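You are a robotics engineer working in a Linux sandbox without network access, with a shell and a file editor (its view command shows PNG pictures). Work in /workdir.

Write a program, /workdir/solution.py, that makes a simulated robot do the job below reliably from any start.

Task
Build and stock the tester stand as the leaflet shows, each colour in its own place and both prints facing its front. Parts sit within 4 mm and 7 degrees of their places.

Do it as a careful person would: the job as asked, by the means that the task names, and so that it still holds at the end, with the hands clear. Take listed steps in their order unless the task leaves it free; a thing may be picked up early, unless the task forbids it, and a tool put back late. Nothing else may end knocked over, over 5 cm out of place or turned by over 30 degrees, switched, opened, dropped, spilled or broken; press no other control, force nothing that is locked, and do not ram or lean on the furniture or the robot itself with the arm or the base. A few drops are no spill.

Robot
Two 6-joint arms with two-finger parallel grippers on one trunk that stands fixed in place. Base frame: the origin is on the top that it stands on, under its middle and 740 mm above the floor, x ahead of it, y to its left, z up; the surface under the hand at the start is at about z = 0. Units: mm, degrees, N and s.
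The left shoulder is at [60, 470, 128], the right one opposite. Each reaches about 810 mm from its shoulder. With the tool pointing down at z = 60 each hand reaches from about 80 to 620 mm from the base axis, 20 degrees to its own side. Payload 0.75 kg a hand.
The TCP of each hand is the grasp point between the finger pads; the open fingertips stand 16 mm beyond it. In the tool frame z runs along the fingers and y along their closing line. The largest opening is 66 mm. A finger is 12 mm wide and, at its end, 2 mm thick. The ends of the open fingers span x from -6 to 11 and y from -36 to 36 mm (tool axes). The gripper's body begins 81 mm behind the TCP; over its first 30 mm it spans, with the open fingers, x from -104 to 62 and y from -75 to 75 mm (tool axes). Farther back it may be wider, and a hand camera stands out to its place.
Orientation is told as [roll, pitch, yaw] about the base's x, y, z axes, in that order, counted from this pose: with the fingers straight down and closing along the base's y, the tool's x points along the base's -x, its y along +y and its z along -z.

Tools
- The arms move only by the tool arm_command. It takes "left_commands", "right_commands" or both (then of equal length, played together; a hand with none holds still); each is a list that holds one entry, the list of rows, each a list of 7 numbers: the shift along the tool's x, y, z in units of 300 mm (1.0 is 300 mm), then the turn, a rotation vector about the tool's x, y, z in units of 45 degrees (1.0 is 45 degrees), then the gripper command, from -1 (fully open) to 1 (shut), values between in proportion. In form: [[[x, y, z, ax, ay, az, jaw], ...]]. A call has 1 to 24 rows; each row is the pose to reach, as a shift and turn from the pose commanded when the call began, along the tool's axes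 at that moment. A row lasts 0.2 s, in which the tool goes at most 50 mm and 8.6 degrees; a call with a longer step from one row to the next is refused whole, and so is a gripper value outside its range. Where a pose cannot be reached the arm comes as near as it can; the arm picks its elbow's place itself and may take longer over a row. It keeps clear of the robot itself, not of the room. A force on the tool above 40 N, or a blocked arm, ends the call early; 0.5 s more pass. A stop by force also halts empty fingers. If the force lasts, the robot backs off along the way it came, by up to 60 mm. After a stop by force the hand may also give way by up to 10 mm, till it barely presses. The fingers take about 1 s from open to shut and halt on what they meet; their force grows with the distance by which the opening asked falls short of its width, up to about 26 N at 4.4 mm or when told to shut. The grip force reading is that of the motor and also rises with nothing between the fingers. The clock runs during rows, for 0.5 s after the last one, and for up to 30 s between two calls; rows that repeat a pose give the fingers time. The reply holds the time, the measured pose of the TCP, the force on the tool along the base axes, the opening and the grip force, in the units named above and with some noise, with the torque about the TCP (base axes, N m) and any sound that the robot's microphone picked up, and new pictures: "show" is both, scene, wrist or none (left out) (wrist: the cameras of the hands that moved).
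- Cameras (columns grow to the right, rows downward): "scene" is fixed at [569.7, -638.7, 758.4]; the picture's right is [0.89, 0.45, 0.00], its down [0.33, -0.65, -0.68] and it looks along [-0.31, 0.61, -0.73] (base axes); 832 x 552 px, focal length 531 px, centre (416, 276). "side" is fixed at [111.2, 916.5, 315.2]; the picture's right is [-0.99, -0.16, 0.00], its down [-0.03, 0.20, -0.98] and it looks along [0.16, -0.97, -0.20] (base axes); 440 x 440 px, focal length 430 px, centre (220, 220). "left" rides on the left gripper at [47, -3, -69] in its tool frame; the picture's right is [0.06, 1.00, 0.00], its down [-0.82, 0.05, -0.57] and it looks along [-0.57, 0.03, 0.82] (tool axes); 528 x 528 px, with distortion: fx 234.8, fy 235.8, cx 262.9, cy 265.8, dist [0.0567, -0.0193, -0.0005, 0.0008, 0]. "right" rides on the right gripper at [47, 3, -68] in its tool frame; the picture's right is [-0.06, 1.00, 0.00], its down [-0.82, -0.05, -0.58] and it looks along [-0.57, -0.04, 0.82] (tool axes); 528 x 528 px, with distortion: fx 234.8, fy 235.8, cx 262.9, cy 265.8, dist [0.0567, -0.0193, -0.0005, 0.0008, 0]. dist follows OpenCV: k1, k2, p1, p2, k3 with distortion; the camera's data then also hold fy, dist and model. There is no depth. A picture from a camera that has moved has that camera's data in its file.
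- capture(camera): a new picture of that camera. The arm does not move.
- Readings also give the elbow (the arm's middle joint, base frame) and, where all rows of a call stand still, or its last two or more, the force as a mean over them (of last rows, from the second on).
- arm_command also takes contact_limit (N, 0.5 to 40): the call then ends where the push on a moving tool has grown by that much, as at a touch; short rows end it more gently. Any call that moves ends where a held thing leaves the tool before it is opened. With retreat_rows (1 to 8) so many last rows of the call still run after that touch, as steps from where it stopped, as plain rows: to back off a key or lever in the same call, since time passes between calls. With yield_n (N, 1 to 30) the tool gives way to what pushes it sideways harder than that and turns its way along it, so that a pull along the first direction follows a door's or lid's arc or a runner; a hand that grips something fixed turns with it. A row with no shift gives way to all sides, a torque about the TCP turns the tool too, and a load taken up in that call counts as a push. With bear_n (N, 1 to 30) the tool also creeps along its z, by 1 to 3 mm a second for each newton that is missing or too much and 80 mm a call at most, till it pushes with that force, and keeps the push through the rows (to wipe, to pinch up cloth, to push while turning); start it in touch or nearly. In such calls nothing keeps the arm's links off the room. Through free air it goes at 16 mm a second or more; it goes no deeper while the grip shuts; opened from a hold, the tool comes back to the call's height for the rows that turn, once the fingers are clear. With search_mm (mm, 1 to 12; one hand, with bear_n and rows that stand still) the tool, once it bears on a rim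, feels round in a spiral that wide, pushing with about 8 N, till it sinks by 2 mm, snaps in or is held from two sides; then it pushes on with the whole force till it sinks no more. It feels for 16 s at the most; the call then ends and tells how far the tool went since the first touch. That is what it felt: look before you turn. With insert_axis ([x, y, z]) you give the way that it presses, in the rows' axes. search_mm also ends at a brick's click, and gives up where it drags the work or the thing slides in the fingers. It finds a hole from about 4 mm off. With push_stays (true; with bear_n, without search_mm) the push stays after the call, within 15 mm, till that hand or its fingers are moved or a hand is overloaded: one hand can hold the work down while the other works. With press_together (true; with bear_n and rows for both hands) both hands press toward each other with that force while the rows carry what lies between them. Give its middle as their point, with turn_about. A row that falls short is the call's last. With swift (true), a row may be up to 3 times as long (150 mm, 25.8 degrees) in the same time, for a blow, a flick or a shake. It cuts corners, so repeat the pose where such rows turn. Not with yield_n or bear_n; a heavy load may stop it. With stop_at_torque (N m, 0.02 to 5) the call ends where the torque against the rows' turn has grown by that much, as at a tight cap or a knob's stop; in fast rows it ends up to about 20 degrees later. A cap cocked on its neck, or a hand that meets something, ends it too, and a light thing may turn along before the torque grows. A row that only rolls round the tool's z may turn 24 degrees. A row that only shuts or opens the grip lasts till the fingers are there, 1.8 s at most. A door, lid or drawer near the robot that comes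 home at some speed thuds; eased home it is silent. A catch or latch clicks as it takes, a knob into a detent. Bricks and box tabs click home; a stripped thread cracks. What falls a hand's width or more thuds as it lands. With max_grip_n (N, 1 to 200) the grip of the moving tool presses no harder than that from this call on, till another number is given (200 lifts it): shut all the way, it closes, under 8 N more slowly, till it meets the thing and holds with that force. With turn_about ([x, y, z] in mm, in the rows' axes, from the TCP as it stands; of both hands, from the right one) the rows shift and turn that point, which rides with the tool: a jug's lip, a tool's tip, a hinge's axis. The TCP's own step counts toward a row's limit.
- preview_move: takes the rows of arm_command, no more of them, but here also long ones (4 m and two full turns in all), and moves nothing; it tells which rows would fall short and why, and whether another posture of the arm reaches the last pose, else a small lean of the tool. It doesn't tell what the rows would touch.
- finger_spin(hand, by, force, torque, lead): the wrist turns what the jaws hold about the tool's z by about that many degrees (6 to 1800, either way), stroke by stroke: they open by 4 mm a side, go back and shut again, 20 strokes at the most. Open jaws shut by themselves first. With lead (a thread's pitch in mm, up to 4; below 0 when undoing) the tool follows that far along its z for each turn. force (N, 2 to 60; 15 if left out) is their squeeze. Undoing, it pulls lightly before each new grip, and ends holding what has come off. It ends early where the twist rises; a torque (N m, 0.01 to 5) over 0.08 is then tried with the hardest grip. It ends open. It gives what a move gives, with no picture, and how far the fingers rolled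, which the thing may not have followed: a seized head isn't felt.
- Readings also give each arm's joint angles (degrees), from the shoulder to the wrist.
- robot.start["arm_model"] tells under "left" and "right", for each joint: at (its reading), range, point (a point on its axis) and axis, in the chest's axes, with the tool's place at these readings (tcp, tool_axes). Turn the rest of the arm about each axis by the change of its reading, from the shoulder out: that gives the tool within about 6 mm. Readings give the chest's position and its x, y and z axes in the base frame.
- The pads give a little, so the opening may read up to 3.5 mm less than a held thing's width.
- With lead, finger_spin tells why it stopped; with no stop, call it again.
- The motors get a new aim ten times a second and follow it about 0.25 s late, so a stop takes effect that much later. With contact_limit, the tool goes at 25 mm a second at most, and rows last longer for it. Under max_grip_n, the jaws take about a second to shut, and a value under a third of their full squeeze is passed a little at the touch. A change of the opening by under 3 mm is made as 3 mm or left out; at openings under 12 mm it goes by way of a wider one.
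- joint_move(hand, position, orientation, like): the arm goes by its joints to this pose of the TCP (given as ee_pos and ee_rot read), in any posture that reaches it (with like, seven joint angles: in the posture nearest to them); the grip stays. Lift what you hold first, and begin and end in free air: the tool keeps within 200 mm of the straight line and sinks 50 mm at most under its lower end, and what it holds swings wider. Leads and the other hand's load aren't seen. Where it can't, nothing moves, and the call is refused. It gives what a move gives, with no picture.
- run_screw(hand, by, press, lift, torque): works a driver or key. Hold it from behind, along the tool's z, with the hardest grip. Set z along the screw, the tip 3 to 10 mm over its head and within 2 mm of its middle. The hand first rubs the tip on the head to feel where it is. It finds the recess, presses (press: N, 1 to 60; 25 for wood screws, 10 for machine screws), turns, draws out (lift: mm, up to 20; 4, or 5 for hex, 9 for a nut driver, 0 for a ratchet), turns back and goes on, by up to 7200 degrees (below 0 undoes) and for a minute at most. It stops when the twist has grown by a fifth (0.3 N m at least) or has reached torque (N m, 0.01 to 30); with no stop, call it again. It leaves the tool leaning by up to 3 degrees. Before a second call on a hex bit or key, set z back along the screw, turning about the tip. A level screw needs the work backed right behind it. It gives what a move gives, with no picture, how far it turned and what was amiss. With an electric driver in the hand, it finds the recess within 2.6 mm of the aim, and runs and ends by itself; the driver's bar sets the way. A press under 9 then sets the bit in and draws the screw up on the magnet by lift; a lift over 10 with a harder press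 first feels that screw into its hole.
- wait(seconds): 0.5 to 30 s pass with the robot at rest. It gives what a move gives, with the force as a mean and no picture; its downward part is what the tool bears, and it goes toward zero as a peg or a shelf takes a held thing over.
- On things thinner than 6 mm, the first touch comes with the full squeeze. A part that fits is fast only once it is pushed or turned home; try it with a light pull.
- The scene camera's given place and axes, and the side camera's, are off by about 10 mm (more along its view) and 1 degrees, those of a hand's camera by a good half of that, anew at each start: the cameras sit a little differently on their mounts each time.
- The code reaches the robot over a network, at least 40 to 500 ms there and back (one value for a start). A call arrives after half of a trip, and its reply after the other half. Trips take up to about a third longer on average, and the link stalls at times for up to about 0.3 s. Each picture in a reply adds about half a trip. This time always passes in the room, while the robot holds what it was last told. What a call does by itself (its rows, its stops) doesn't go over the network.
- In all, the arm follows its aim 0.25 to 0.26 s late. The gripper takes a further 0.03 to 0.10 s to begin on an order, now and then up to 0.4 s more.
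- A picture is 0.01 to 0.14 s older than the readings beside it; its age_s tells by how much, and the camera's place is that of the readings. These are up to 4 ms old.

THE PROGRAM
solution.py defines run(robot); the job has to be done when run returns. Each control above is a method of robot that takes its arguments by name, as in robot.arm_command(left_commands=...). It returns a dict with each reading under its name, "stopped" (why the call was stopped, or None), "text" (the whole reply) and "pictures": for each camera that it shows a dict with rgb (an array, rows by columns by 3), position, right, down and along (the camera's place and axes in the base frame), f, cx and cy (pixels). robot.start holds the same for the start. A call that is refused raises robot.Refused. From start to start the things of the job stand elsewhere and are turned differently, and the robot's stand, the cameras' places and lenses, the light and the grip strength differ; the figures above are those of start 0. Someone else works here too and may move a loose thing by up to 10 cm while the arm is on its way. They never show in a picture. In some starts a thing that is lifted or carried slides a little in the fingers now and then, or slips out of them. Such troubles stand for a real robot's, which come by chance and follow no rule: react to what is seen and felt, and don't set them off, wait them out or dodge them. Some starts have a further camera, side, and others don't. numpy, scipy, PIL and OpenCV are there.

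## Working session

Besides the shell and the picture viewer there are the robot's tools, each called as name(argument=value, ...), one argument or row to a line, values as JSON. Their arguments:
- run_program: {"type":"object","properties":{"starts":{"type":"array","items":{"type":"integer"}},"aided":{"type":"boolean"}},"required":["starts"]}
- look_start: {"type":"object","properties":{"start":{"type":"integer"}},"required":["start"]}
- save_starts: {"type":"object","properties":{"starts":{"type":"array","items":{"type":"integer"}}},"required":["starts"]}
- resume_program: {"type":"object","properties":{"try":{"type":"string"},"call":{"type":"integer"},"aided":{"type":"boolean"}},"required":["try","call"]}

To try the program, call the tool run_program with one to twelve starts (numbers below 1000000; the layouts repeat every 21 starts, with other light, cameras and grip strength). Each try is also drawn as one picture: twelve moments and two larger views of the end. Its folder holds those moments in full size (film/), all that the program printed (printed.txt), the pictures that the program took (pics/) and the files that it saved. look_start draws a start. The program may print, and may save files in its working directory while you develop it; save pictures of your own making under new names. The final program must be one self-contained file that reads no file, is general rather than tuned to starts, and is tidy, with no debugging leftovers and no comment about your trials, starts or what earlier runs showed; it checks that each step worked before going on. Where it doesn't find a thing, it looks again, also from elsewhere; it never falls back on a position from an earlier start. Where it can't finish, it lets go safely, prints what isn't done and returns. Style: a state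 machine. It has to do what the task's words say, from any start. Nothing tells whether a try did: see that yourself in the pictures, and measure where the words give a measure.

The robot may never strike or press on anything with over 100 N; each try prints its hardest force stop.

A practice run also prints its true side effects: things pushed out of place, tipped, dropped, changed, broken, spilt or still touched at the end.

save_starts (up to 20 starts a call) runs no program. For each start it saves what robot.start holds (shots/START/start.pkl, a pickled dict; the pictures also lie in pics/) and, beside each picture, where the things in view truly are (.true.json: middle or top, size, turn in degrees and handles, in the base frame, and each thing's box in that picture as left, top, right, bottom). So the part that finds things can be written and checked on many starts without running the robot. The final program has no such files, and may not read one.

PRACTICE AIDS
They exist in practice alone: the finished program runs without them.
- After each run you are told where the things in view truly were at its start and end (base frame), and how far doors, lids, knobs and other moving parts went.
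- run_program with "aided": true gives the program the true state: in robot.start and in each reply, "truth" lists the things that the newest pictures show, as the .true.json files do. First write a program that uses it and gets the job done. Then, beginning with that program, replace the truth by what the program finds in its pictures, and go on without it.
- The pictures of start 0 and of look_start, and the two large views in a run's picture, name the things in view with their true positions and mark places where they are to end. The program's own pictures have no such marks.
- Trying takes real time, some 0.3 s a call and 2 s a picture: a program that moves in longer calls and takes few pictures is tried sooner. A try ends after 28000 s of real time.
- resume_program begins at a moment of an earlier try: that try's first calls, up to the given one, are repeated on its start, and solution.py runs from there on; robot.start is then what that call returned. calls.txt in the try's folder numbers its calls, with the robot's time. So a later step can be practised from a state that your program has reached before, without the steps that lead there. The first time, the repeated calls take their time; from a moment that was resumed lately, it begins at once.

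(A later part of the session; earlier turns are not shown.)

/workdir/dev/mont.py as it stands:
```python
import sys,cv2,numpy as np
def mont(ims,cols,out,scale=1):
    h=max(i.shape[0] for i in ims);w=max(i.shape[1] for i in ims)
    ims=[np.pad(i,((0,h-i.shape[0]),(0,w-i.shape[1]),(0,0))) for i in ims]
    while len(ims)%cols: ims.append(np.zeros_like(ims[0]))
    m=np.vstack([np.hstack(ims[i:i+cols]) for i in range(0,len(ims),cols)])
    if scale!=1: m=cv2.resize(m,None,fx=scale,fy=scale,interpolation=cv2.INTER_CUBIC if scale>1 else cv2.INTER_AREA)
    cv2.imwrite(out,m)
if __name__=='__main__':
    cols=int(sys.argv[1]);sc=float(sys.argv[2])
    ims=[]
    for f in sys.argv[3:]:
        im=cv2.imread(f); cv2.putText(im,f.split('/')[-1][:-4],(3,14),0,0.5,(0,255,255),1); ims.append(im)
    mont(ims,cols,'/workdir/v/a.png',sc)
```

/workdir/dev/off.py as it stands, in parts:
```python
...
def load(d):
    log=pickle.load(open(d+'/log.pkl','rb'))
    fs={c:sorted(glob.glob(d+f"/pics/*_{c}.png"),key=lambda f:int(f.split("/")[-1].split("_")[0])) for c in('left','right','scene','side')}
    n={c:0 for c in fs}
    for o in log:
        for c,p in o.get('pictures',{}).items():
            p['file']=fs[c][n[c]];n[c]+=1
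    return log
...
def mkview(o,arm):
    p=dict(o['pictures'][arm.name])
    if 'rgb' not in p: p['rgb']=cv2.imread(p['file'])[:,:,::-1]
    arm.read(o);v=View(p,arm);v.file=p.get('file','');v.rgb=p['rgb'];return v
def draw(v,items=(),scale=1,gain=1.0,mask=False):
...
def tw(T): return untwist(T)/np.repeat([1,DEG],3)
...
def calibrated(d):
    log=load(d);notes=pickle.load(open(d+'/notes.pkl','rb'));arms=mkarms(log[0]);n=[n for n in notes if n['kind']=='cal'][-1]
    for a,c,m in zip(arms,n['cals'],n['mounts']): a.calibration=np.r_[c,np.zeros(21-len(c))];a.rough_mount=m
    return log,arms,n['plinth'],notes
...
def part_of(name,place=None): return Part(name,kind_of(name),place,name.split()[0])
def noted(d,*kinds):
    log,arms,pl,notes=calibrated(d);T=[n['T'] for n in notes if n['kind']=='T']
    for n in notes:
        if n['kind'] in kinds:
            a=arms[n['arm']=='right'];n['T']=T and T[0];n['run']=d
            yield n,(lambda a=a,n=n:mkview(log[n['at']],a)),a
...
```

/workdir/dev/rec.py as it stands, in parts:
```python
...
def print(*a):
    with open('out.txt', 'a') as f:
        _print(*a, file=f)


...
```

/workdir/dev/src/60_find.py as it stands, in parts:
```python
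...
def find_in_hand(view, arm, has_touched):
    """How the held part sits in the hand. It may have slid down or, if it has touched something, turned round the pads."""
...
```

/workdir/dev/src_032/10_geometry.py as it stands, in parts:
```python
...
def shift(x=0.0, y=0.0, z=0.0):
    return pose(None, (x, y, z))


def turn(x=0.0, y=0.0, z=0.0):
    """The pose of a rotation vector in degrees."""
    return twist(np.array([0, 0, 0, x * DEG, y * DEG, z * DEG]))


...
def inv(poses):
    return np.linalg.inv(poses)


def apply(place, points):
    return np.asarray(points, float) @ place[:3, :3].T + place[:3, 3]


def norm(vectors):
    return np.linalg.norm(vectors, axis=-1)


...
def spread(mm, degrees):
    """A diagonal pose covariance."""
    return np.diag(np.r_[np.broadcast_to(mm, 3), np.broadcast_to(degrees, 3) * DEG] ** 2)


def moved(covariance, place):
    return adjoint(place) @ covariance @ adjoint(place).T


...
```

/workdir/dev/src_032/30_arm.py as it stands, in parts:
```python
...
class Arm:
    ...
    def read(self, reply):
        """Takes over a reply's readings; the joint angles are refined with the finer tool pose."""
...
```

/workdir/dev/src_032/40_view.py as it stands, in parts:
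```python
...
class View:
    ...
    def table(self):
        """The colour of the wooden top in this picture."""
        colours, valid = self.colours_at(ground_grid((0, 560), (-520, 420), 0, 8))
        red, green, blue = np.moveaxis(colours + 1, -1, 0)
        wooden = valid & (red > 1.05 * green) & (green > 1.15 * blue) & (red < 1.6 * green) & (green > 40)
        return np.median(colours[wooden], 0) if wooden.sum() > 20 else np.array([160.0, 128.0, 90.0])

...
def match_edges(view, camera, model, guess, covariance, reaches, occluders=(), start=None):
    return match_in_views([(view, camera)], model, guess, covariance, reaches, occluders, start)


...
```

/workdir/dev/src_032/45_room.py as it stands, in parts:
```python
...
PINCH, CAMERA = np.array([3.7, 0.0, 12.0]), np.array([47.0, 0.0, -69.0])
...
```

View /tmp/a.png

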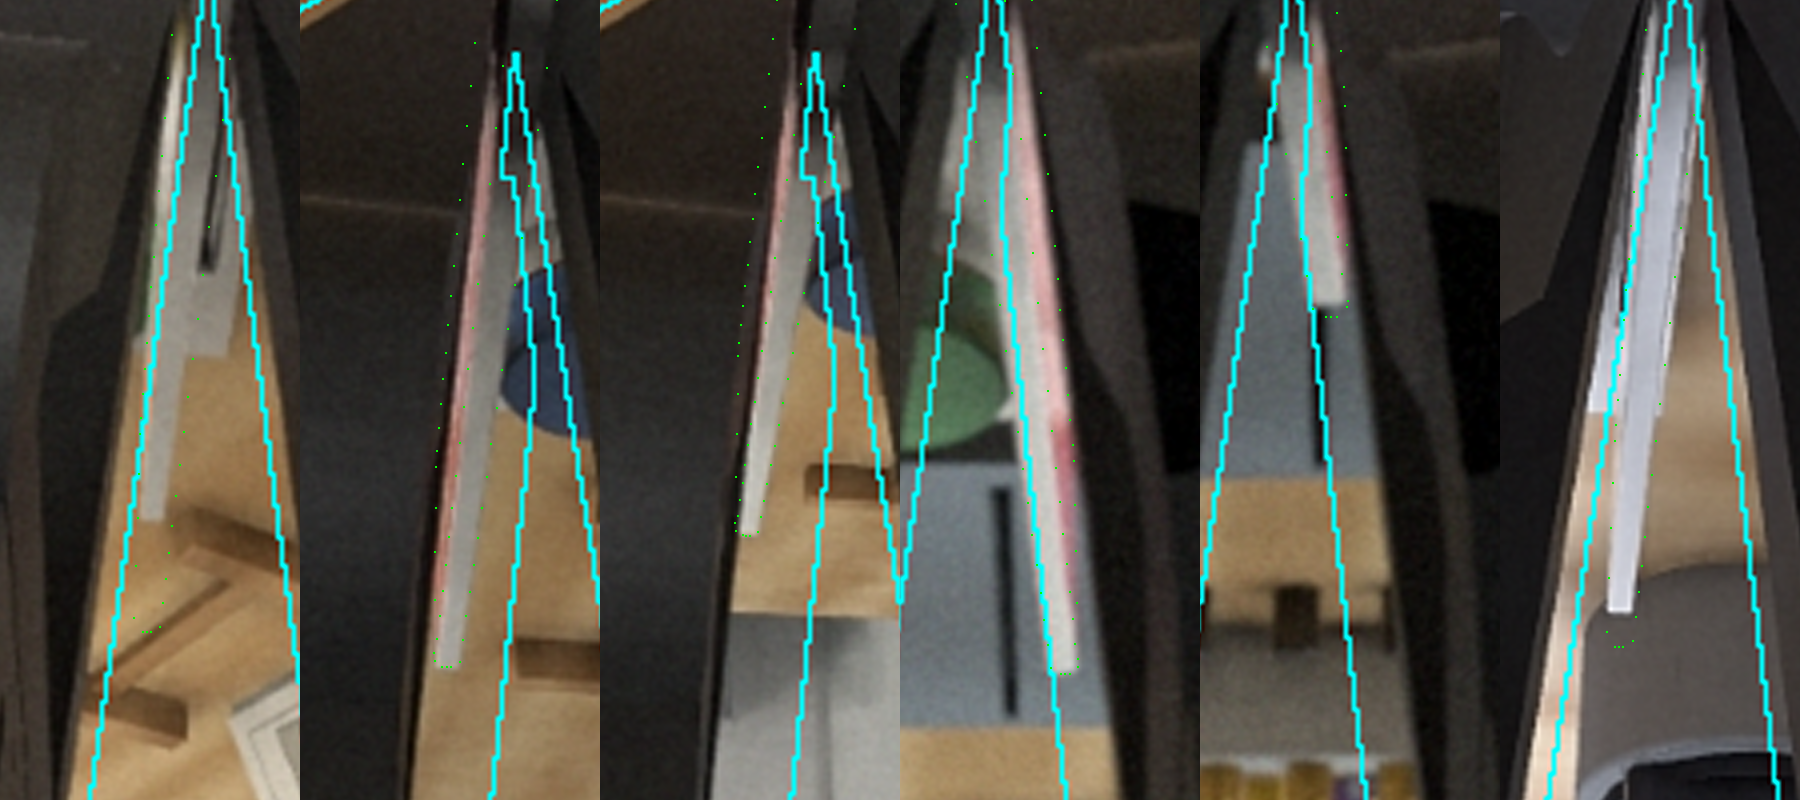

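```bash
cd /workdir && cat > dev/t_s4.py <<'E'
exec(open('/workdir/dev/off.py').read())
import re
name=sys.argv[1]
def fih(view,arm,unmask,pivots):
    part,mount=arm.held,arm.mount()
    if unmask: view.usable=view.usable|cv2.erode((view.image.max(-1)>0.5*view.table[0]).astype('u1'),np.ones((1,1),'u1'))
    def fit(slide,pivot):
        grip=shift(z=slide)@arm.grip@shift(*PINCH)@turn(y=pivot)@shift(*-PINCH)
        cov=(moved(spread((0.7,0.15,0.7),(0.5,1.5 if len(pivots)>1 else 0.5,0.4)),grip@shift(*PINCH))+moved(spread(0.15,0.1),grip@mount)+spread((0,0,1),0))
        return match_edges(view,mount,part.edges,inv(grip),cov,(4,3,2))
    def rp(m):
        pads=apply(arm.grip,PINCH);ch=arm.grip@m.place
        return (apply(ch,pads)-pads)[2],tw(ch)[4]*np.sign(pads[0]+1e-3)*-1
    def merit(m):
        r,p=rp(m);p=abs(p)
        return m.clarity-0.004*(abs(r)+p)-0.002*abs(r)*p-0.03*max(r-2,0)
    m=max(itertools.starmap(fit,itertools.product((0,-3,3,6,9,12),pivots)),key=merit)
    return '%5.1f %5.1f c%.2f'%(*rp(m),m.clarity)
for d in sorted(glob.glob('runs/027_*')+glob.glob('runs/03[23]_*')):
    log,arms,pl,notes=calibrated(d);seq=[n for n in notes if n['kind'] in('over','sink') and n['name']==name]
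    txt=open(d+'/out.txt').read().split('\n');ends=[];cur=None
    for l in txt:
        if l.startswith('=='): cur=l
        if l.startswith(' sink') and name in cur: ends.append(float(l.split()[-1].split('(')[0]))
    first=None;k=0;looks=[]
    for n in seq:
        if n['kind']=='over': looks.append(n);continue
        if looks and log[looks[0]['at']-3]['tag'].split()[0] in('grasp','carry') and 'recover' not in [o['tag'].split()[0] for o in log[looks[0]['at']-5:looks[0]['at']]]:
            g0=looks[0]['grip'];a=arms[n['arm']=='right'];a.held=part_of(name);a.grip=g0
            true=-(ends[k]+(apply(n['grip'],PINCH)-apply(g0,PINCH))[2])
            print(d[5:],'x%4.0f true %5.1f'%(apply(g0,PINCH)[0],true),'|',' | '.join(fih(mkview(log[l['at']],a),a,u,p) for u,p in((0,(0,)),(0,np.arange(-9,10,1.5)),(1,np.arange(-9,10,1.5))) for l in looks[:2]),flush=True)
        looks=[];k+=1
E
(python dev/t_s4.py "front strip" > /tmp/s4a.txt &  python dev/t_s4.py "header card" > /tmp/s4b.txt; wait); cat /tmp/s4a.txt; echo; cat /tmp/s4b.txt
```

```text
027_start112 x  33 true  -0.0 |  -0.1  -0.3 c0.76 |  -0.1  -0.2 c0.85 |  -0.3  -0.4 c0.77 |  -0.1  -0.2 c0.85 |  -0.4  -0.4 c0.77 |  -0.2  -0.3 c0.84
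027_start113 x -34 true   0.7 |  -1.4  -0.8 c0.49 |   0.6   0.2 c0.50 |  -0.5  -0.4 c0.49 |  -2.6  -1.5 c0.53 |  -2.8  -1.6 c0.51 |  -2.9  -1.7 c0.53
027_start114 x  34 true   0.3 |   0.2  -0.3 c0.53 |   0.4  -0.2 c0.72 |  -0.4  -0.6 c0.53 |  -0.1  -0.4 c0.72 |  -0.4  -0.6 c0.51 |   0.0  -0.4 c0.71
027_start115 x  33 true   0.6 |  -0.8   0.2 c0.66 |  -1.6   0.7 c0.69 |  -1.1   0.6 c0.68 |  -1.3   0.7 c0.69 |  -2.2   1.8 c0.57 |  -1.6   0.9 c0.63
027_start116 x  33 true   0.1 |  -2.5   1.0 c0.54 |  -5.5  -0.3 c0.49 |   0.1   2.4 c0.55 |   0.3   2.5 c0.53 |   0.3   2.5 c0.56 |   1.3   3.0 c0.52
027_start117 x -34 true  -1.2 |  -0.1  -0.2 c0.74 |  -0.2  -0.1 c0.75 |   0.2  -0.8 c0.76 |   0.7  -1.8 c0.78 |   0.3  -0.8 c0.72 |   0.0  -0.5 c0.74
027_start118 x -33 true  -0.0 |   0.6   0.1 c0.69 |   0.3  -0.0 c0.75 |  -0.2  -0.3 c0.69 |  -0.2  -0.3 c0.77 |   0.4  -0.0 c0.67 |  -0.1  -0.3 c0.76
027_start120 x  33 true  -0.2 |  -3.0   0.2 c0.66 |  -2.3   0.3 c0.67 |  -4.4   0.4 c0.67 |  -2.3   1.0 c0.68 |  -2.8   2.4 c0.63 |  -2.6   1.9 c0.69
027_start121 x  33 true -12.7 |  -0.1  -0.1 c0.68 |  -0.8   0.3 c0.53 |   0.1  -0.4 c0.68 |  -5.1   6.8 c0.72 |   0.1  -0.4 c0.66 |  -5.1   6.8 c0.69
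027_start122 x  34 true   0.5 |  -1.9   0.5 c0.59 |  -2.2   0.6 c0.56 |  -1.7   1.4 c0.62 |  -4.9   5.9 c0.72 |  -4.7   5.9 c0.65 |  -4.1   5.3 c0.69
027_start123 x  34 true  -0.2 |  -0.6   0.1 c0.54 |  -0.3   0.0 c0.48 |  -1.0  -0.0 c0.72 |   0.5  -1.5 c0.62 |   0.2  -1.5 c0.53 |  -0.8   0.1 c0.61
032_start124 x -34 true  -0.3 |  -1.1   0.3 c0.78 |  -0.3   0.0 c0.69 |  -1.7   1.4 c0.76 |   2.0  -3.5 c0.73 |  -1.2   1.5 c0.75 |   2.0  -3.5 c0.72
032_start125 x -34 true   0.5 |  -3.2  -0.2 c0.62 |  -3.4  -0.2 c0.63 |  -3.2  -0.8 c0.63 |  -3.4  -0.1 c0.63 |  -1.1  -0.6 c0.61 |  -1.3  -0.8 c0.61
032_start126 x  32 true   0.8 |  -1.0   0.4 c0.56 |  -0.8   0.3 c0.52 |  -2.7   3.7 c0.61 |  -2.8   3.8 c0.63 |  -2.5   3.5 c0.58 |  -2.8   3.7 c0.60
032_start127 x -34 true -14.4 |   0.1  -0.3 c0.84 |  -0.3  -0.0 c0.75 |   0.2  -0.7 c0.85 |  -0.2  -0.0 c0.75 |   0.3  -0.8 c0.82 |   0.9  -1.2 c0.74
032_start128 x  34 true  -2.9 |   0.4   0.0 c0.59 |   0.3   0.2 c0.48 |   0.2   0.3 c0.59 |  -5.4   9.1 c0.70 |   0.6  -0.6 c0.53 |  -5.3   8.8 c0.65
032_start129 x -34 true  -0.7 |  -0.0   0.1 c0.49 |  -0.1   0.2 c0.73 |   0.2  -5.3 c0.54 |   1.8   1.2 c0.80 |   0.2  -5.3 c0.51 |   1.8   1.2 c0.79
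032_start130 x  33 true  -0.2 |   0.3  -0.3 c0.82 |   1.0   0.0 c0.82 |   0.2  -0.3 c0.82 |   0.8  -0.0 c0.82 |   0.0  -0.4 c0.81 |   0.7  -0.1 c0.81
032_start131 x -33 true  -0.1 |   0.6   0.1 c0.64 |  -0.9  -0.7 c0.68 |  -0.0  -0.2 c0.64 |  -1.8  -1.2 c0.69 |   0.3  -0.1 c0.63 |  -1.8  -1.2 c0.68
032_start132 x -34 true  -0.3 |  -0.3  -0.4 c0.59 |  -0.7  -0.6 c0.63 |   0.4  -0.0 c0.59 |  -2.1  -1.3 c0.64 |   0.2  -0.2 c0.58 |  -2.1  -1.3 c0.64
032_start133 x  34 true  -0.5 |  -1.0  -0.6 c0.79 |  -0.4  -0.3 c0.80 |   0.1  -0.0 c0.78 |  -0.6  -0.3 c0.80 |   0.1  -0.0 c0.78 |  -0.8  -0.5 c0.79
032_start134 x -36 true   0.4 |   0.4   0.1 c0.47 |  -0.9  -0.5 c0.63 |  -1.5   2.3 c0.50 |  -1.1  -0.7 c0.64 |   0.7  -0.0 c0.47 |  -1.2  -0.7 c0.61
032_start135 x -34 true   1.2 |   0.1   0.1 c0.76 |  -0.7   0.5 c0.65 |  -0.2   0.6 c0.76 |  -0.0   0.2 c0.64 |  -0.7   1.5 c0.75 |  -0.7   0.7 c0.64
033_start106 x -34 true   1.0 |  -1.3   0.1 c0.72 |  -0.3  -0.4 c0.65 |  -0.4  -1.3 c0.73 |  -1.1   0.7 c0.67 |  -1.4   0.3 c0.70 |  -1.1   0.7 c0.66
033_start106 x -35 true   1.1 |  -1.1  -0.1 c0.70 |  -1.2  -0.0 c0.66 |  -1.1  -0.0 c0.70 |  -0.2  -1.2 c0.67 |  -1.4   0.4 c0.62 |  -1.3  -0.3 c0.56
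033_start106 x -33 true   1.0 |  -0.7  -0.5 c0.77 |  -1.1  -0.7 c0.63 |  -2.2  -1.3 c0.79 |  -1.4  -0.8 c0.64 |  -2.3  -1.3 c0.78 |  -1.4  -0.8 c0.62
033_start106 x  33 true   0.3 |  -0.7  -0.4 c0.57 |  -0.4  -0.2 c0.63 |  -1.2  -0.7 c0.57 |  -0.9  -0.5 c0.63 |  -1.6  -0.9 c0.57 |  -1.2  -0.6 c0.62
033_start106 x -34 true   1.0 |  -0.6  -0.3 c0.78 |  -0.7  -0.1 c0.78 |  -1.0   0.2 c0.78 |   0.1  -1.3 c0.78 |  -1.2   0.3 c0.77 |  -0.6  -0.3 c0.75
033_start112 x  34 true   2.8 |   0.0  -0.3 c0.77 |  -0.2  -0.3 c0.82 |   0.1  -0.2 c0.78 |  -0.1  -0.3 c0.82 |   0.1  -0.3 c0.77 |  -0.2  -0.3 c0.81
033_start112 x -34 true   1.6 |  -0.1  -0.3 c0.79 |   0.0  -0.5 c0.74 |   0.5  -1.2 c0.81 |   1.4  -2.6 c0.77 |   0.4  -1.2 c0.81 |   1.4  -2.6 c0.76
033_start112 x  35 true   2.3 |  -0.4  -0.1 c0.79 |  -0.5  -0.2 c0.84 |  -0.1   0.0 c0.79 |  -0.5  -0.2 c0.84 |  -0.1   0.0 c0.78 |  -0.6  -0.2 c0.84
033_start112 x -36 true   1.2 |  -0.2   0.0 c0.79 |  -0.3   0.1 c0.72 |  -0.7   0.7 c0.81 |  -0.1  -0.2 c0.72 |   0.4  -1.1 c0.80 |  -0.5   0.4 c0.70
033_start121 x  34 true   0.6 |  -0.3   0.0 c0.64 |  -1.0   0.3 c0.54 |  -4.0   5.7 c0.75 |  -4.1   5.8 c0.75 |  -4.8   6.2 c0.73 |  -4.1   5.8 c0.74
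033_start121 x -34 true  -0.3 |  -0.5   0.2 c0.71 |  -0.6   0.2 c0.54 |  -0.7   0.3 c0.71 |  -2.7   4.2 c0.74 |  -0.6   0.3 c0.70 |  -2.7   4.2 c0.73
033_start121 x -34 true  -0.7 |  -0.4  -0.5 c0.71 |   1.0   0.2 c0.71 |  -2.7  -1.7 c0.74 |  -3.4  -2.1 c0.75 |  -2.7  -1.7 c0.73 |  -3.4  -2.1 c0.73
033_start121 x  34 true  -0.2 |   0.9  -0.1 c0.68 |   0.5   0.1 c0.62 |  -0.8   1.8 c0.70 |   1.5  -1.1 c0.63 |  -0.5   1.5 c0.69 |   1.2  -0.9 c0.61
033_start121 x -36 true  -0.8 |  -2.0   0.4 c0.77 |  -2.1   0.5 c0.66 |   0.3  -2.5 c0.78 |  -1.0  -0.5 c0.65 |   0.1  -2.2 c0.77 |  -1.0  -0.5 c0.63
033_start125 x -34 true  -7.7 |  -1.2  -0.3 c0.71 |  -3.1  -0.2 c0.62 |  -1.2  -0.7 c0.72 |  -3.0  -0.5 c0.63 |  -0.2  -0.3 c0.68 |   0.4   0.0 c0.63
033_start125 x -35 true   0.4 |  -0.3   0.0 c0.71 |  -0.1  -0.0 c0.81 |  -0.6  -2.9 c0.74 |  -0.1  -0.1 c0.81 |  -1.4  -0.7 c0.76 |  -0.1  -0.2 c0.82
033_start125 x -34 true   1.6 |  -1.3   0.4 c0.75 |  -4.8   0.5 c0.75 |  -1.3   0.4 c0.76 |  -3.4   0.7 c0.76 |   0.5   0.1 c0.75 |  -0.0  -0.1 c0.75
033_start125 x  35 true  -1.1 |  -4.7  -0.1 c0.52 |  -7.0  -0.0 c0.55 |  -1.5  -0.6 c0.51 |  -7.1  -0.6 c0.57 |  -1.8  -0.8 c0.59 |  -3.4  -1.7 c0.61
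033_start125 x -34 true   1.1 |  -6.3   0.1 c0.67 |  -1.1   0.1 c0.57 |  -6.1   0.1 c0.67 |  -0.4   5.8 c0.65 |  -2.6   1.5 c0.67 |  -2.6   1.4 c0.67
033_start127 x -35 true   1.3 |  -0.2   0.0 c0.74 |  -0.3   0.1 c0.64 |  -0.1  -0.1 c0.75 |  -3.1   4.2 c0.70 |  -0.2   0.0 c0.72 |  -0.0  -0.4 c0.62
033_start127 x -33 true   0.8 |  -1.8   0.3 c0.70 |  -0.7  -0.1 c0.60 |   0.9  -3.3 c0.72 |  -0.5  -0.3 c0.59 |  -0.5  -1.2 c0.69 |  -1.7   1.4 c0.60
033_start127 x -34 true   0.8 |  -0.3  -0.4 c0.69 |  -0.6  -0.4 c0.52 |  -0.8  -0.6 c0.70 |  -1.6  -1.0 c0.54 |  -0.6  -0.5 c0.67 |  -1.0  -0.7 c0.51
033_start127 x  33 true  -0.3 |  -0.2  -0.2 c0.49 |  -0.5  -0.2 c0.66 |  -3.7  -2.1 c0.57 |  -0.8  -0.3 c0.66 |  -3.3  -1.9 c0.56 |  -0.8  -0.3 c0.65
033_start133 x  33 true  -1.3 | -11.5   1.0 c0.61 |  -8.1  -0.1 c0.70 |  -1.1   8.2 c0.83 |  -0.8   7.8 c0.88 |  -1.1   8.1 c0.83 |  -0.9   7.8 c0.87
033_start133 x -35 true   0.8 |   0.1   0.1 c0.70 |   1.4  -0.4 c0.66 |  -2.7   4.5 c0.80 |  -2.9   4.8 c0.76 |  -2.7   4.5 c0.81 |  -2.8   4.8 c0.75
033_start133 x -34 true   0.8 |  -0.4  -0.0 c0.82 |   0.0  -0.4 c0.76 |  -0.3  -0.1 c0.82 |   0.7  -1.5 c0.78 |  -0.4  -0.0 c0.80 |   0.1  -1.0 c0.77
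033_start133 x  35 true  -0.1 |  -0.6  -0.2 c0.74 |  -0.5  -0.2 c0.80 |  -0.6  -0.2 c0.74 |  -0.5  -0.2 c0.80 |  -0.7  -0.2 c0.74 |  -0.6  -0.2 c0.79
033_start133 x -34 true   0.6 |  -0.2  -0.2 c0.82 |   0.0  -0.4 c0.70 |  -0.3  -0.0 c0.82 |   1.1  -2.1 c0.75 |   0.8  -1.8 c0.83 |   1.1  -2.1 c0.75

027_start112 x  34 true  -2.0 |   0.5   0.1 c0.83 |   0.6   0.2 c0.82 |   0.2  -0.0 c0.85 |   0.2   0.0 c0.83 |   0.2   0.0 c0.83 |   0.2   0.0 c0.82
027_start113 x -51 true  -1.6 |   0.3   0.0 c0.64 |   0.4   0.1 c0.66 |   0.3   0.0 c0.64 |   0.4   0.1 c0.66 |   0.3   0.0 c0.63 |   0.4   0.1 c0.64
027_start114 x  50 true   1.1 |   0.7   0.1 c0.80 |   0.6  -0.0 c0.82 |   0.8   0.1 c0.80 |   0.6  -0.0 c0.82 |   0.7   0.1 c0.77 |   0.7   0.0 c0.79
027_start115 x -50 true  -1.7 |  -0.0   0.0 c0.57 |   0.5   0.5 c0.64 |  -0.0   0.0 c0.57 |   0.6   0.4 c0.64 |   0.6   0.5 c0.57 |   0.6   0.5 c0.63
027_start116 x  33 true   0.4 |   0.3   0.0 c0.82 |   0.3   0.0 c0.86 |   0.2  -0.0 c0.82 |   0.2   0.0 c0.86 |   1.2   0.5 c0.80 |   0.6   0.2 c0.82
027_start117 x  50 true  -1.1 |   0.1   0.2 c0.81 |  -0.2   0.3 c0.81 |   0.1   0.2 c0.81 |  -0.2   0.3 c0.81 |   1.1   0.6 c0.81 |  -0.3   0.3 c0.79
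027_start118 x -50 true  -2.2 |  -0.0   0.0 c0.68 |  -0.1  -0.0 c0.74 |  -0.0   0.0 c0.69 |  -0.1  -0.0 c0.74 |  -0.1  -0.0 c0.67 |  -0.1  -0.0 c0.73
027_start120 x -50 true  -1.0 |  -0.7   0.2 c0.68 |  -0.7   0.2 c0.68 |  -0.7   0.2 c0.68 |  -0.8   0.2 c0.67 |  -0.4   0.2 c0.66 |  -0.3   0.2 c0.64
027_start121 x -51 true  -2.6 |   0.3   0.1 c0.80 |   0.3   0.1 c0.76 |   0.3   0.1 c0.80 |   0.3   0.1 c0.76 |   0.3   0.1 c0.79 |   0.2   0.1 c0.75
027_start122 x -50 true  -4.1 |   0.2   0.1 c0.67 |   0.1   0.1 c0.65 |   0.2   0.1 c0.67 |   0.1   0.1 c0.65 |   0.1   0.1 c0.66 |   0.1   0.1 c0.63
027_start123 x -50 true -24.9 |  -0.4  -0.0 c0.62 |  -0.4   0.0 c0.63 |  -0.4  -0.0 c0.62 |  -0.4   0.0 c0.63 |  -0.4  -0.0 c0.61 |  -0.3   0.0 c0.61
032_start124 x  34 true   0.6 |   1.2   0.1 c0.79 |   0.9   0.1 c0.76 |   1.0   0.0 c0.79 |   1.3   0.2 c0.76 |   0.9  -0.0 c0.78 |   0.9   0.1 c0.75
032_start125 x -50 true  -1.7 |   0.1   0.2 c0.68 |  -1.1   0.4 c0.64 |   0.1   0.2 c0.68 |  -1.3   0.4 c0.65 |  -0.1   0.2 c0.67 |   0.9   0.1 c0.65
032_start126 x  50 true  -1.0 |   0.2   0.2 c0.83 |   0.4   0.2 c0.74 |   0.2   0.2 c0.83 |   0.3   0.2 c0.73 |   0.2   0.2 c0.82 |   0.3   0.2 c0.72
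032_start127 x  33 true   2.1 |  -0.5  -0.1 c0.78 |   0.2  -0.2 c0.78 |  -0.7  -0.2 c0.78 |  -1.8  -1.7 c0.80 |  -0.6  -0.2 c0.75 |   0.3  -0.7 c0.76
032_start128 x -49 true  -1.8 |  -0.9   0.1 c0.65 |  -0.9   0.1 c0.64 |  -0.9   0.1 c0.65 |  -0.9   0.1 c0.64 |  -0.8   0.1 c0.63 |  -0.8   0.1 c0.62
032_start129 x -50 true  -1.1 |  -0.4   0.1 c0.79 |  -0.3   0.2 c0.78 |  -0.4   0.1 c0.79 |  -0.3   0.2 c0.78 |  -0.4   0.1 c0.77 |  -0.3   0.1 c0.76
032_start130 x  34 true  -0.1 |   0.4  -0.2 c0.81 |   0.4  -0.2 c0.87 |   0.4  -0.2 c0.81 |   0.4  -0.2 c0.87 |   0.4  -0.2 c0.80 |   0.4  -0.2 c0.86
032_start131 x -35 true  -0.9 |  -0.6  -0.2 c0.64 |  -0.6  -0.2 c0.58 |  -0.5  -0.2 c0.64 |  -0.8  -0.3 c0.59 |  -0.5  -0.2 c0.61 |  -1.2  -0.5 c0.57
032_start132 x -35 true  -1.6 |  -0.5  -0.4 c0.69 |  -0.3  -0.3 c0.67 |  -0.5  -0.4 c0.69 |  -0.1  -0.2 c0.67 |  -0.5  -0.4 c0.68 |  -0.3  -0.3 c0.67
032_start133 x  34 true  -2.8 |  -0.1   0.1 c0.80 |  -0.1   0.3 c0.77 |  -0.5   0.0 c0.80 |  -0.4   0.2 c0.78 |  -0.4   0.0 c0.79 |  -0.1   0.3 c0.76
032_start134 x -49 true  -3.5 |   0.1   0.0 c0.57 |  -0.0   0.1 c0.76 |   1.0   0.4 c0.69 |  -0.0   0.1 c0.76 |   1.1   0.4 c0.66 |  -0.0   0.1 c0.74
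032_start135 x  50 true   1.4 |   1.1  -0.0 c0.76 |   1.1  -0.1 c0.80 |   1.1  -0.0 c0.77 |   1.1  -0.1 c0.80 |   1.1  -0.0 c0.74 |   1.1  -0.1 c0.78
033_start106 x  32 true  -0.7 |  -0.1  -0.0 c0.77 |   1.9  -0.9 c0.62 |   0.0   0.0 c0.78 |   1.7  -1.0 c0.63 |  -0.1  -0.0 c0.74 |   1.2  -1.2 c0.59
033_start112 x  33 true  -4.7 |   0.8   1.4 c0.62 |   2.3   1.2 c0.61 |  -2.2   3.4 c0.84 |  -1.6   3.6 c0.83 |  -2.7   3.2 c0.82 |  -1.6   3.6 c0.82
033_start121 x -50 true   0.0 |   0.2   0.0 c0.80 |   0.2   0.1 c0.76 |   0.2   0.0 c0.80 |   0.2   0.1 c0.76 |   0.2   0.0 c0.79 |   0.3   0.1 c0.75
033_start125 x -50 true  -1.2 |  -0.2   0.1 c0.68 |  -0.4   0.1 c0.64 |  -1.4   0.2 c0.69 |  -1.6   0.2 c0.64 |   0.8  -0.1 c0.70 |   0.6  -0.1 c0.67
033_start127 x  34 true  -0.1 |  -0.5  -0.2 c0.79 |  -0.0  -0.1 c0.80 |  -0.9  -0.4 c0.79 |  -0.1  -0.2 c0.80 |  -0.5  -0.2 c0.76 |   0.0  -0.1 c0.77
033_start133 x  33 true  -0.5 |   0.5   0.3 c0.80 |   0.6   0.3 c0.75 |   0.2   0.2 c0.80 |   0.3   0.2 c0.75 |   0.2   0.2 c0.79 |   0.3   0.2 c0.74
```

```bash
cd /workdir && cat > dev/t_s5.py <<'E'
exec(open('/workdir/dev/off.py').read())
ims=[];top=[]
for d,i in (('032_start128',1),('033_start121',0),('027_start122',1),('033_start133',2),('032_start126',0),('033_start121',3),('032_start129',0),('032_start124',1)):
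    L=[x for x in noted('runs/'+d,'over') if x[0]['name']=='front strip']
    n,v,a=L[i];v=v();p=part_of('front strip');a.held=p;a.grip=n['grip'];m=find_in_hand(v,a,True)
    pads=apply(a.grip,PINCH);ch=a.grip@m.place;print(d,i,apply(a.grip,a.mount()[:3,3]),(apply(ch,pads)-pads).round(1),tw(ch)[3:].round(1),'%.2f'%m.clarity)
    im=draw(v,[(p.edges,m.place,a.mount())],3);im2=draw(v,[(p.edges,inv(a.grip),a.mount())],3)
    g=(im2==(0,255,0)).all(-1);im[g]=(0,0,255)
    ims.append(im[0:1350,660:900].copy())
mont(ims,8,'/tmp/a.png')
E
python dev/t_s5.py
```

```text
032_start128 1 [-13.12  -4.31 106.51] [ 0.5 -0.1 -5.4] [-1.  -9.1  0.2] 0.70
033_start121 0 [ -8.15   2.   101.99] [ 0.1 -0.4 -4. ] [-0.3 -5.7  0.1] 0.75
027_start122 1 [ -8.18  -5.66 108.86] [ 0.4  0.3 -4.9] [-0.9 -5.9 -0.2] 0.72
033_start133 2 [  6.48   6.62 107.66] [-0.1 -0.  -2.7] [ 0.4  4.5 -0.3] 0.80
032_start126 0 [-4.22 -5.86 93.26] [-0.   0.1 -2.7] [-0.6 -3.7 -0.1] 0.61
033_start121 3 [  4.74   0.27 106.09] [-0.  -0.2 -2.7] [ 0.1  4.2 -0.1] 0.74
032_start129 0 [-87.69   2.63  99.13] [0.2 0.1 0.2] [-0.3 -5.3  0.3] 0.54
032_start124 1 [ 10.66   5.99 110.21] [-0.2 -0.4  2. ] [ 1.  -3.5  0.4] 0.73
```

View /tmp/a.png

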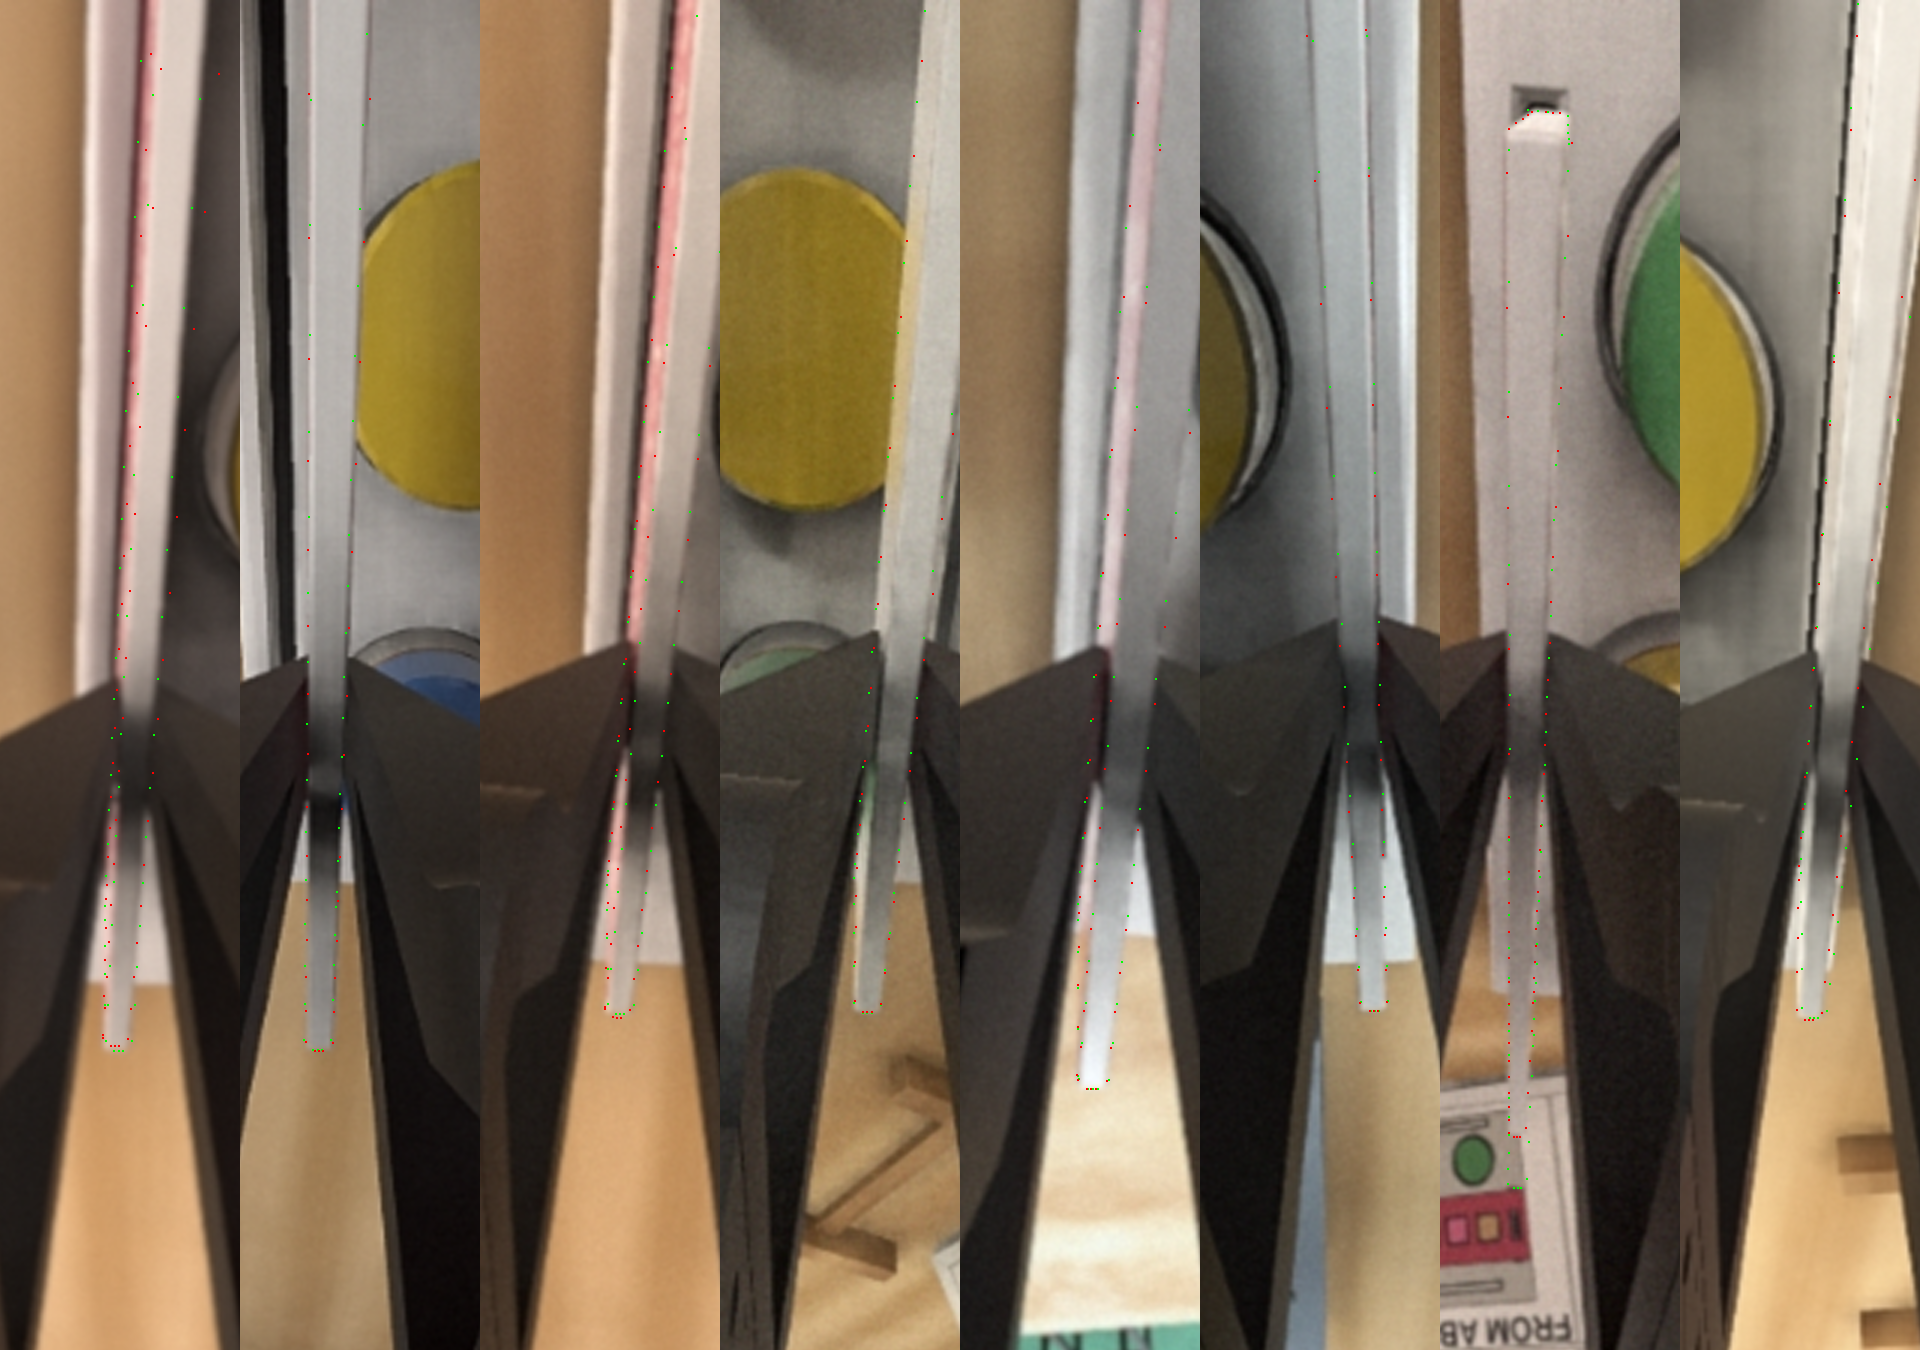

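```bash
cd /workdir && cat > dev/t_s6.py <<'E'
exec(open('/workdir/dev/off.py').read())
def fih(view,arm,unmask):
    part,mount=arm.held,arm.mount()
    if unmask: view.usable=view.usable|(view.image.max(-1)>0.5*view.table[0])
    def fit(slide,pivot):
        grip=shift(z=slide)@arm.grip@shift(*PINCH)@turn(y=pivot)@shift(*-PINCH)
        cov=(moved(spread((0.7,0.15,0.7),(0.5,1.5 if pivot else 0.5,0.4)),grip@shift(*PINCH))+moved(spread(0.15,0.1),grip@mount)+spread((0,0,0 if pivot else 1),0))
        return match_edges(view,mount,part.edges,inv(grip),cov,(4,3,2))
    def rp(m):
        pads=apply(arm.grip,PINCH);ch=arm.grip@m.place
        return (apply(ch,pads)-pads)[2],norm(tw(ch)[3:])
    ms=[fit(s,0) for s in (0,-3,3,6,9,12)]+[fit(0,p) for p in part.kind.pivots if p]
    return np.array([(*rp(m),m.clarity) for m in ms])
out=[]
for d in sorted(glob.glob('runs/027_*')+glob.glob('runs/03[23]_*'))[int(sys.argv[1])::2]:
    log,arms,pl,notes=calibrated(d);seq=[n for n in notes if n['kind'] in('over','sink')]
    ends=[float(l.split()[-1].split('(')[0]) for l in open(d+'/out.txt') if l.startswith(' sink')]
    k=0;looks=[]
    for n in seq:
        if n['kind']=='over':
            if looks and looks[0]['name']!=n['name']: looks=[]
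            looks.append(n);continue
        if looks and 'recover' not in [o['tag'].split()[0] for o in log[looks[0]['at']-5:looks[0]['at']]]:
            g0=looks[0]['grip'];a=arms[n['arm']=='right'];a.held=part_of(n['name']);a.grip=g0
            true=-(ends[k]+(apply(n['grip'],PINCH)-apply(g0,PINCH))[2])
            for l in looks[:2]:
                out.append(dict(run=d[5:],at=l['at'],name=n['name'],true=true,end=ends[k],fits=[fih(mkview(log[l['at']],a),a,u) for u in ((0,1) if isinstance(a.held.kind,Card) else (0,))]))
        looks=[];k+=1
pickle.dump(out,open('/tmp/s6_%s.pkl'%sys.argv[1],'wb'))
E
time (python dev/t_s6.py 0 &  python dev/t_s6.py 1; wait)
cat > dev/t_s7.py <<'E'
import pickle,numpy as np,collections
R=pickle.load(open('/tmp/s6_0.pkl','rb'))+pickle.load(open('/tmp/s6_1.pkl','rb'))
def pick(F,a=0.004,b=0.004):
    r,p,c=F.T;return F[(c-a*abs(r)-b*p-0.002*abs(r)*p-0.03*np.maximum(r-2,0)).argmax()]
cnt=collections.Counter()
for o in R:
    kind=o['name'].split()[-1];cnt[kind]+=1
    P=[pick(F) for F in o['fits']]
    if any(abs(r)>2.5 or p>2 for r,p,c in P) or (o['true']<-4.5 and o['end']<8):
        print(o['run'],o['at'],o['name'][-12:],'true %.1f'%o['true'],'c0 %.2f'%o['fits'][-1][0,2],*['| %5.1f %4.1f %.2f'%tuple(x) for x in P])
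print(cnt)
E
python dev/t_s7.py | sort -k3,4 -s
```

```text
Traceback (most recent call last):
  File "/workdir/dev/t_s6.py", line 27, in <module>
    out.append(dict(run=d[5:],at=l['at'],name=n['name'],true=true,end=ends[k],fits=[fih(mkview(log[l['at']],a),a,u) for u in ((0,1) if isinstance(a.held.kind,Card) else (0,))]))
                                                                                        ~~~~~~^^^^^^^^^^^^^^^^
  File "<string>", line 17, in mkview
KeyError: 'left'
Traceback (most recent call last):
  File "/workdir/dev/t_s6.py", line 27, in <module>
    out.append(dict(run=d[5:],at=l['at'],name=n['name'],true=true,end=ends[k],fits=[fih(mkview(log[l['at']],a),a,u) for u in ((0,1) if isinstance(a.held.kind,Card) else (0,))]))
                                                                                        ~~~~~~^^^^^^^^^^^^^^^^
  File "<string>", line 17, in mkview
KeyError: 'left'

real	0m48.472s
user	1m14.079s
sys	0m0.276s
Traceback (most recent call last):
  File "/workdir/dev/t_s7.py", line 2, in <module>
    R=pickle.load(open('/tmp/s6_0.pkl','rb'))+pickle.load(open('/tmp/s6_1.pkl','rb'))
                  ~~~~^^^^^^^^^^^^^^^^^^^^^^
FileNotFoundError: [Errno 2] No such file or directory: '/tmp/s6_0.pkl'
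```

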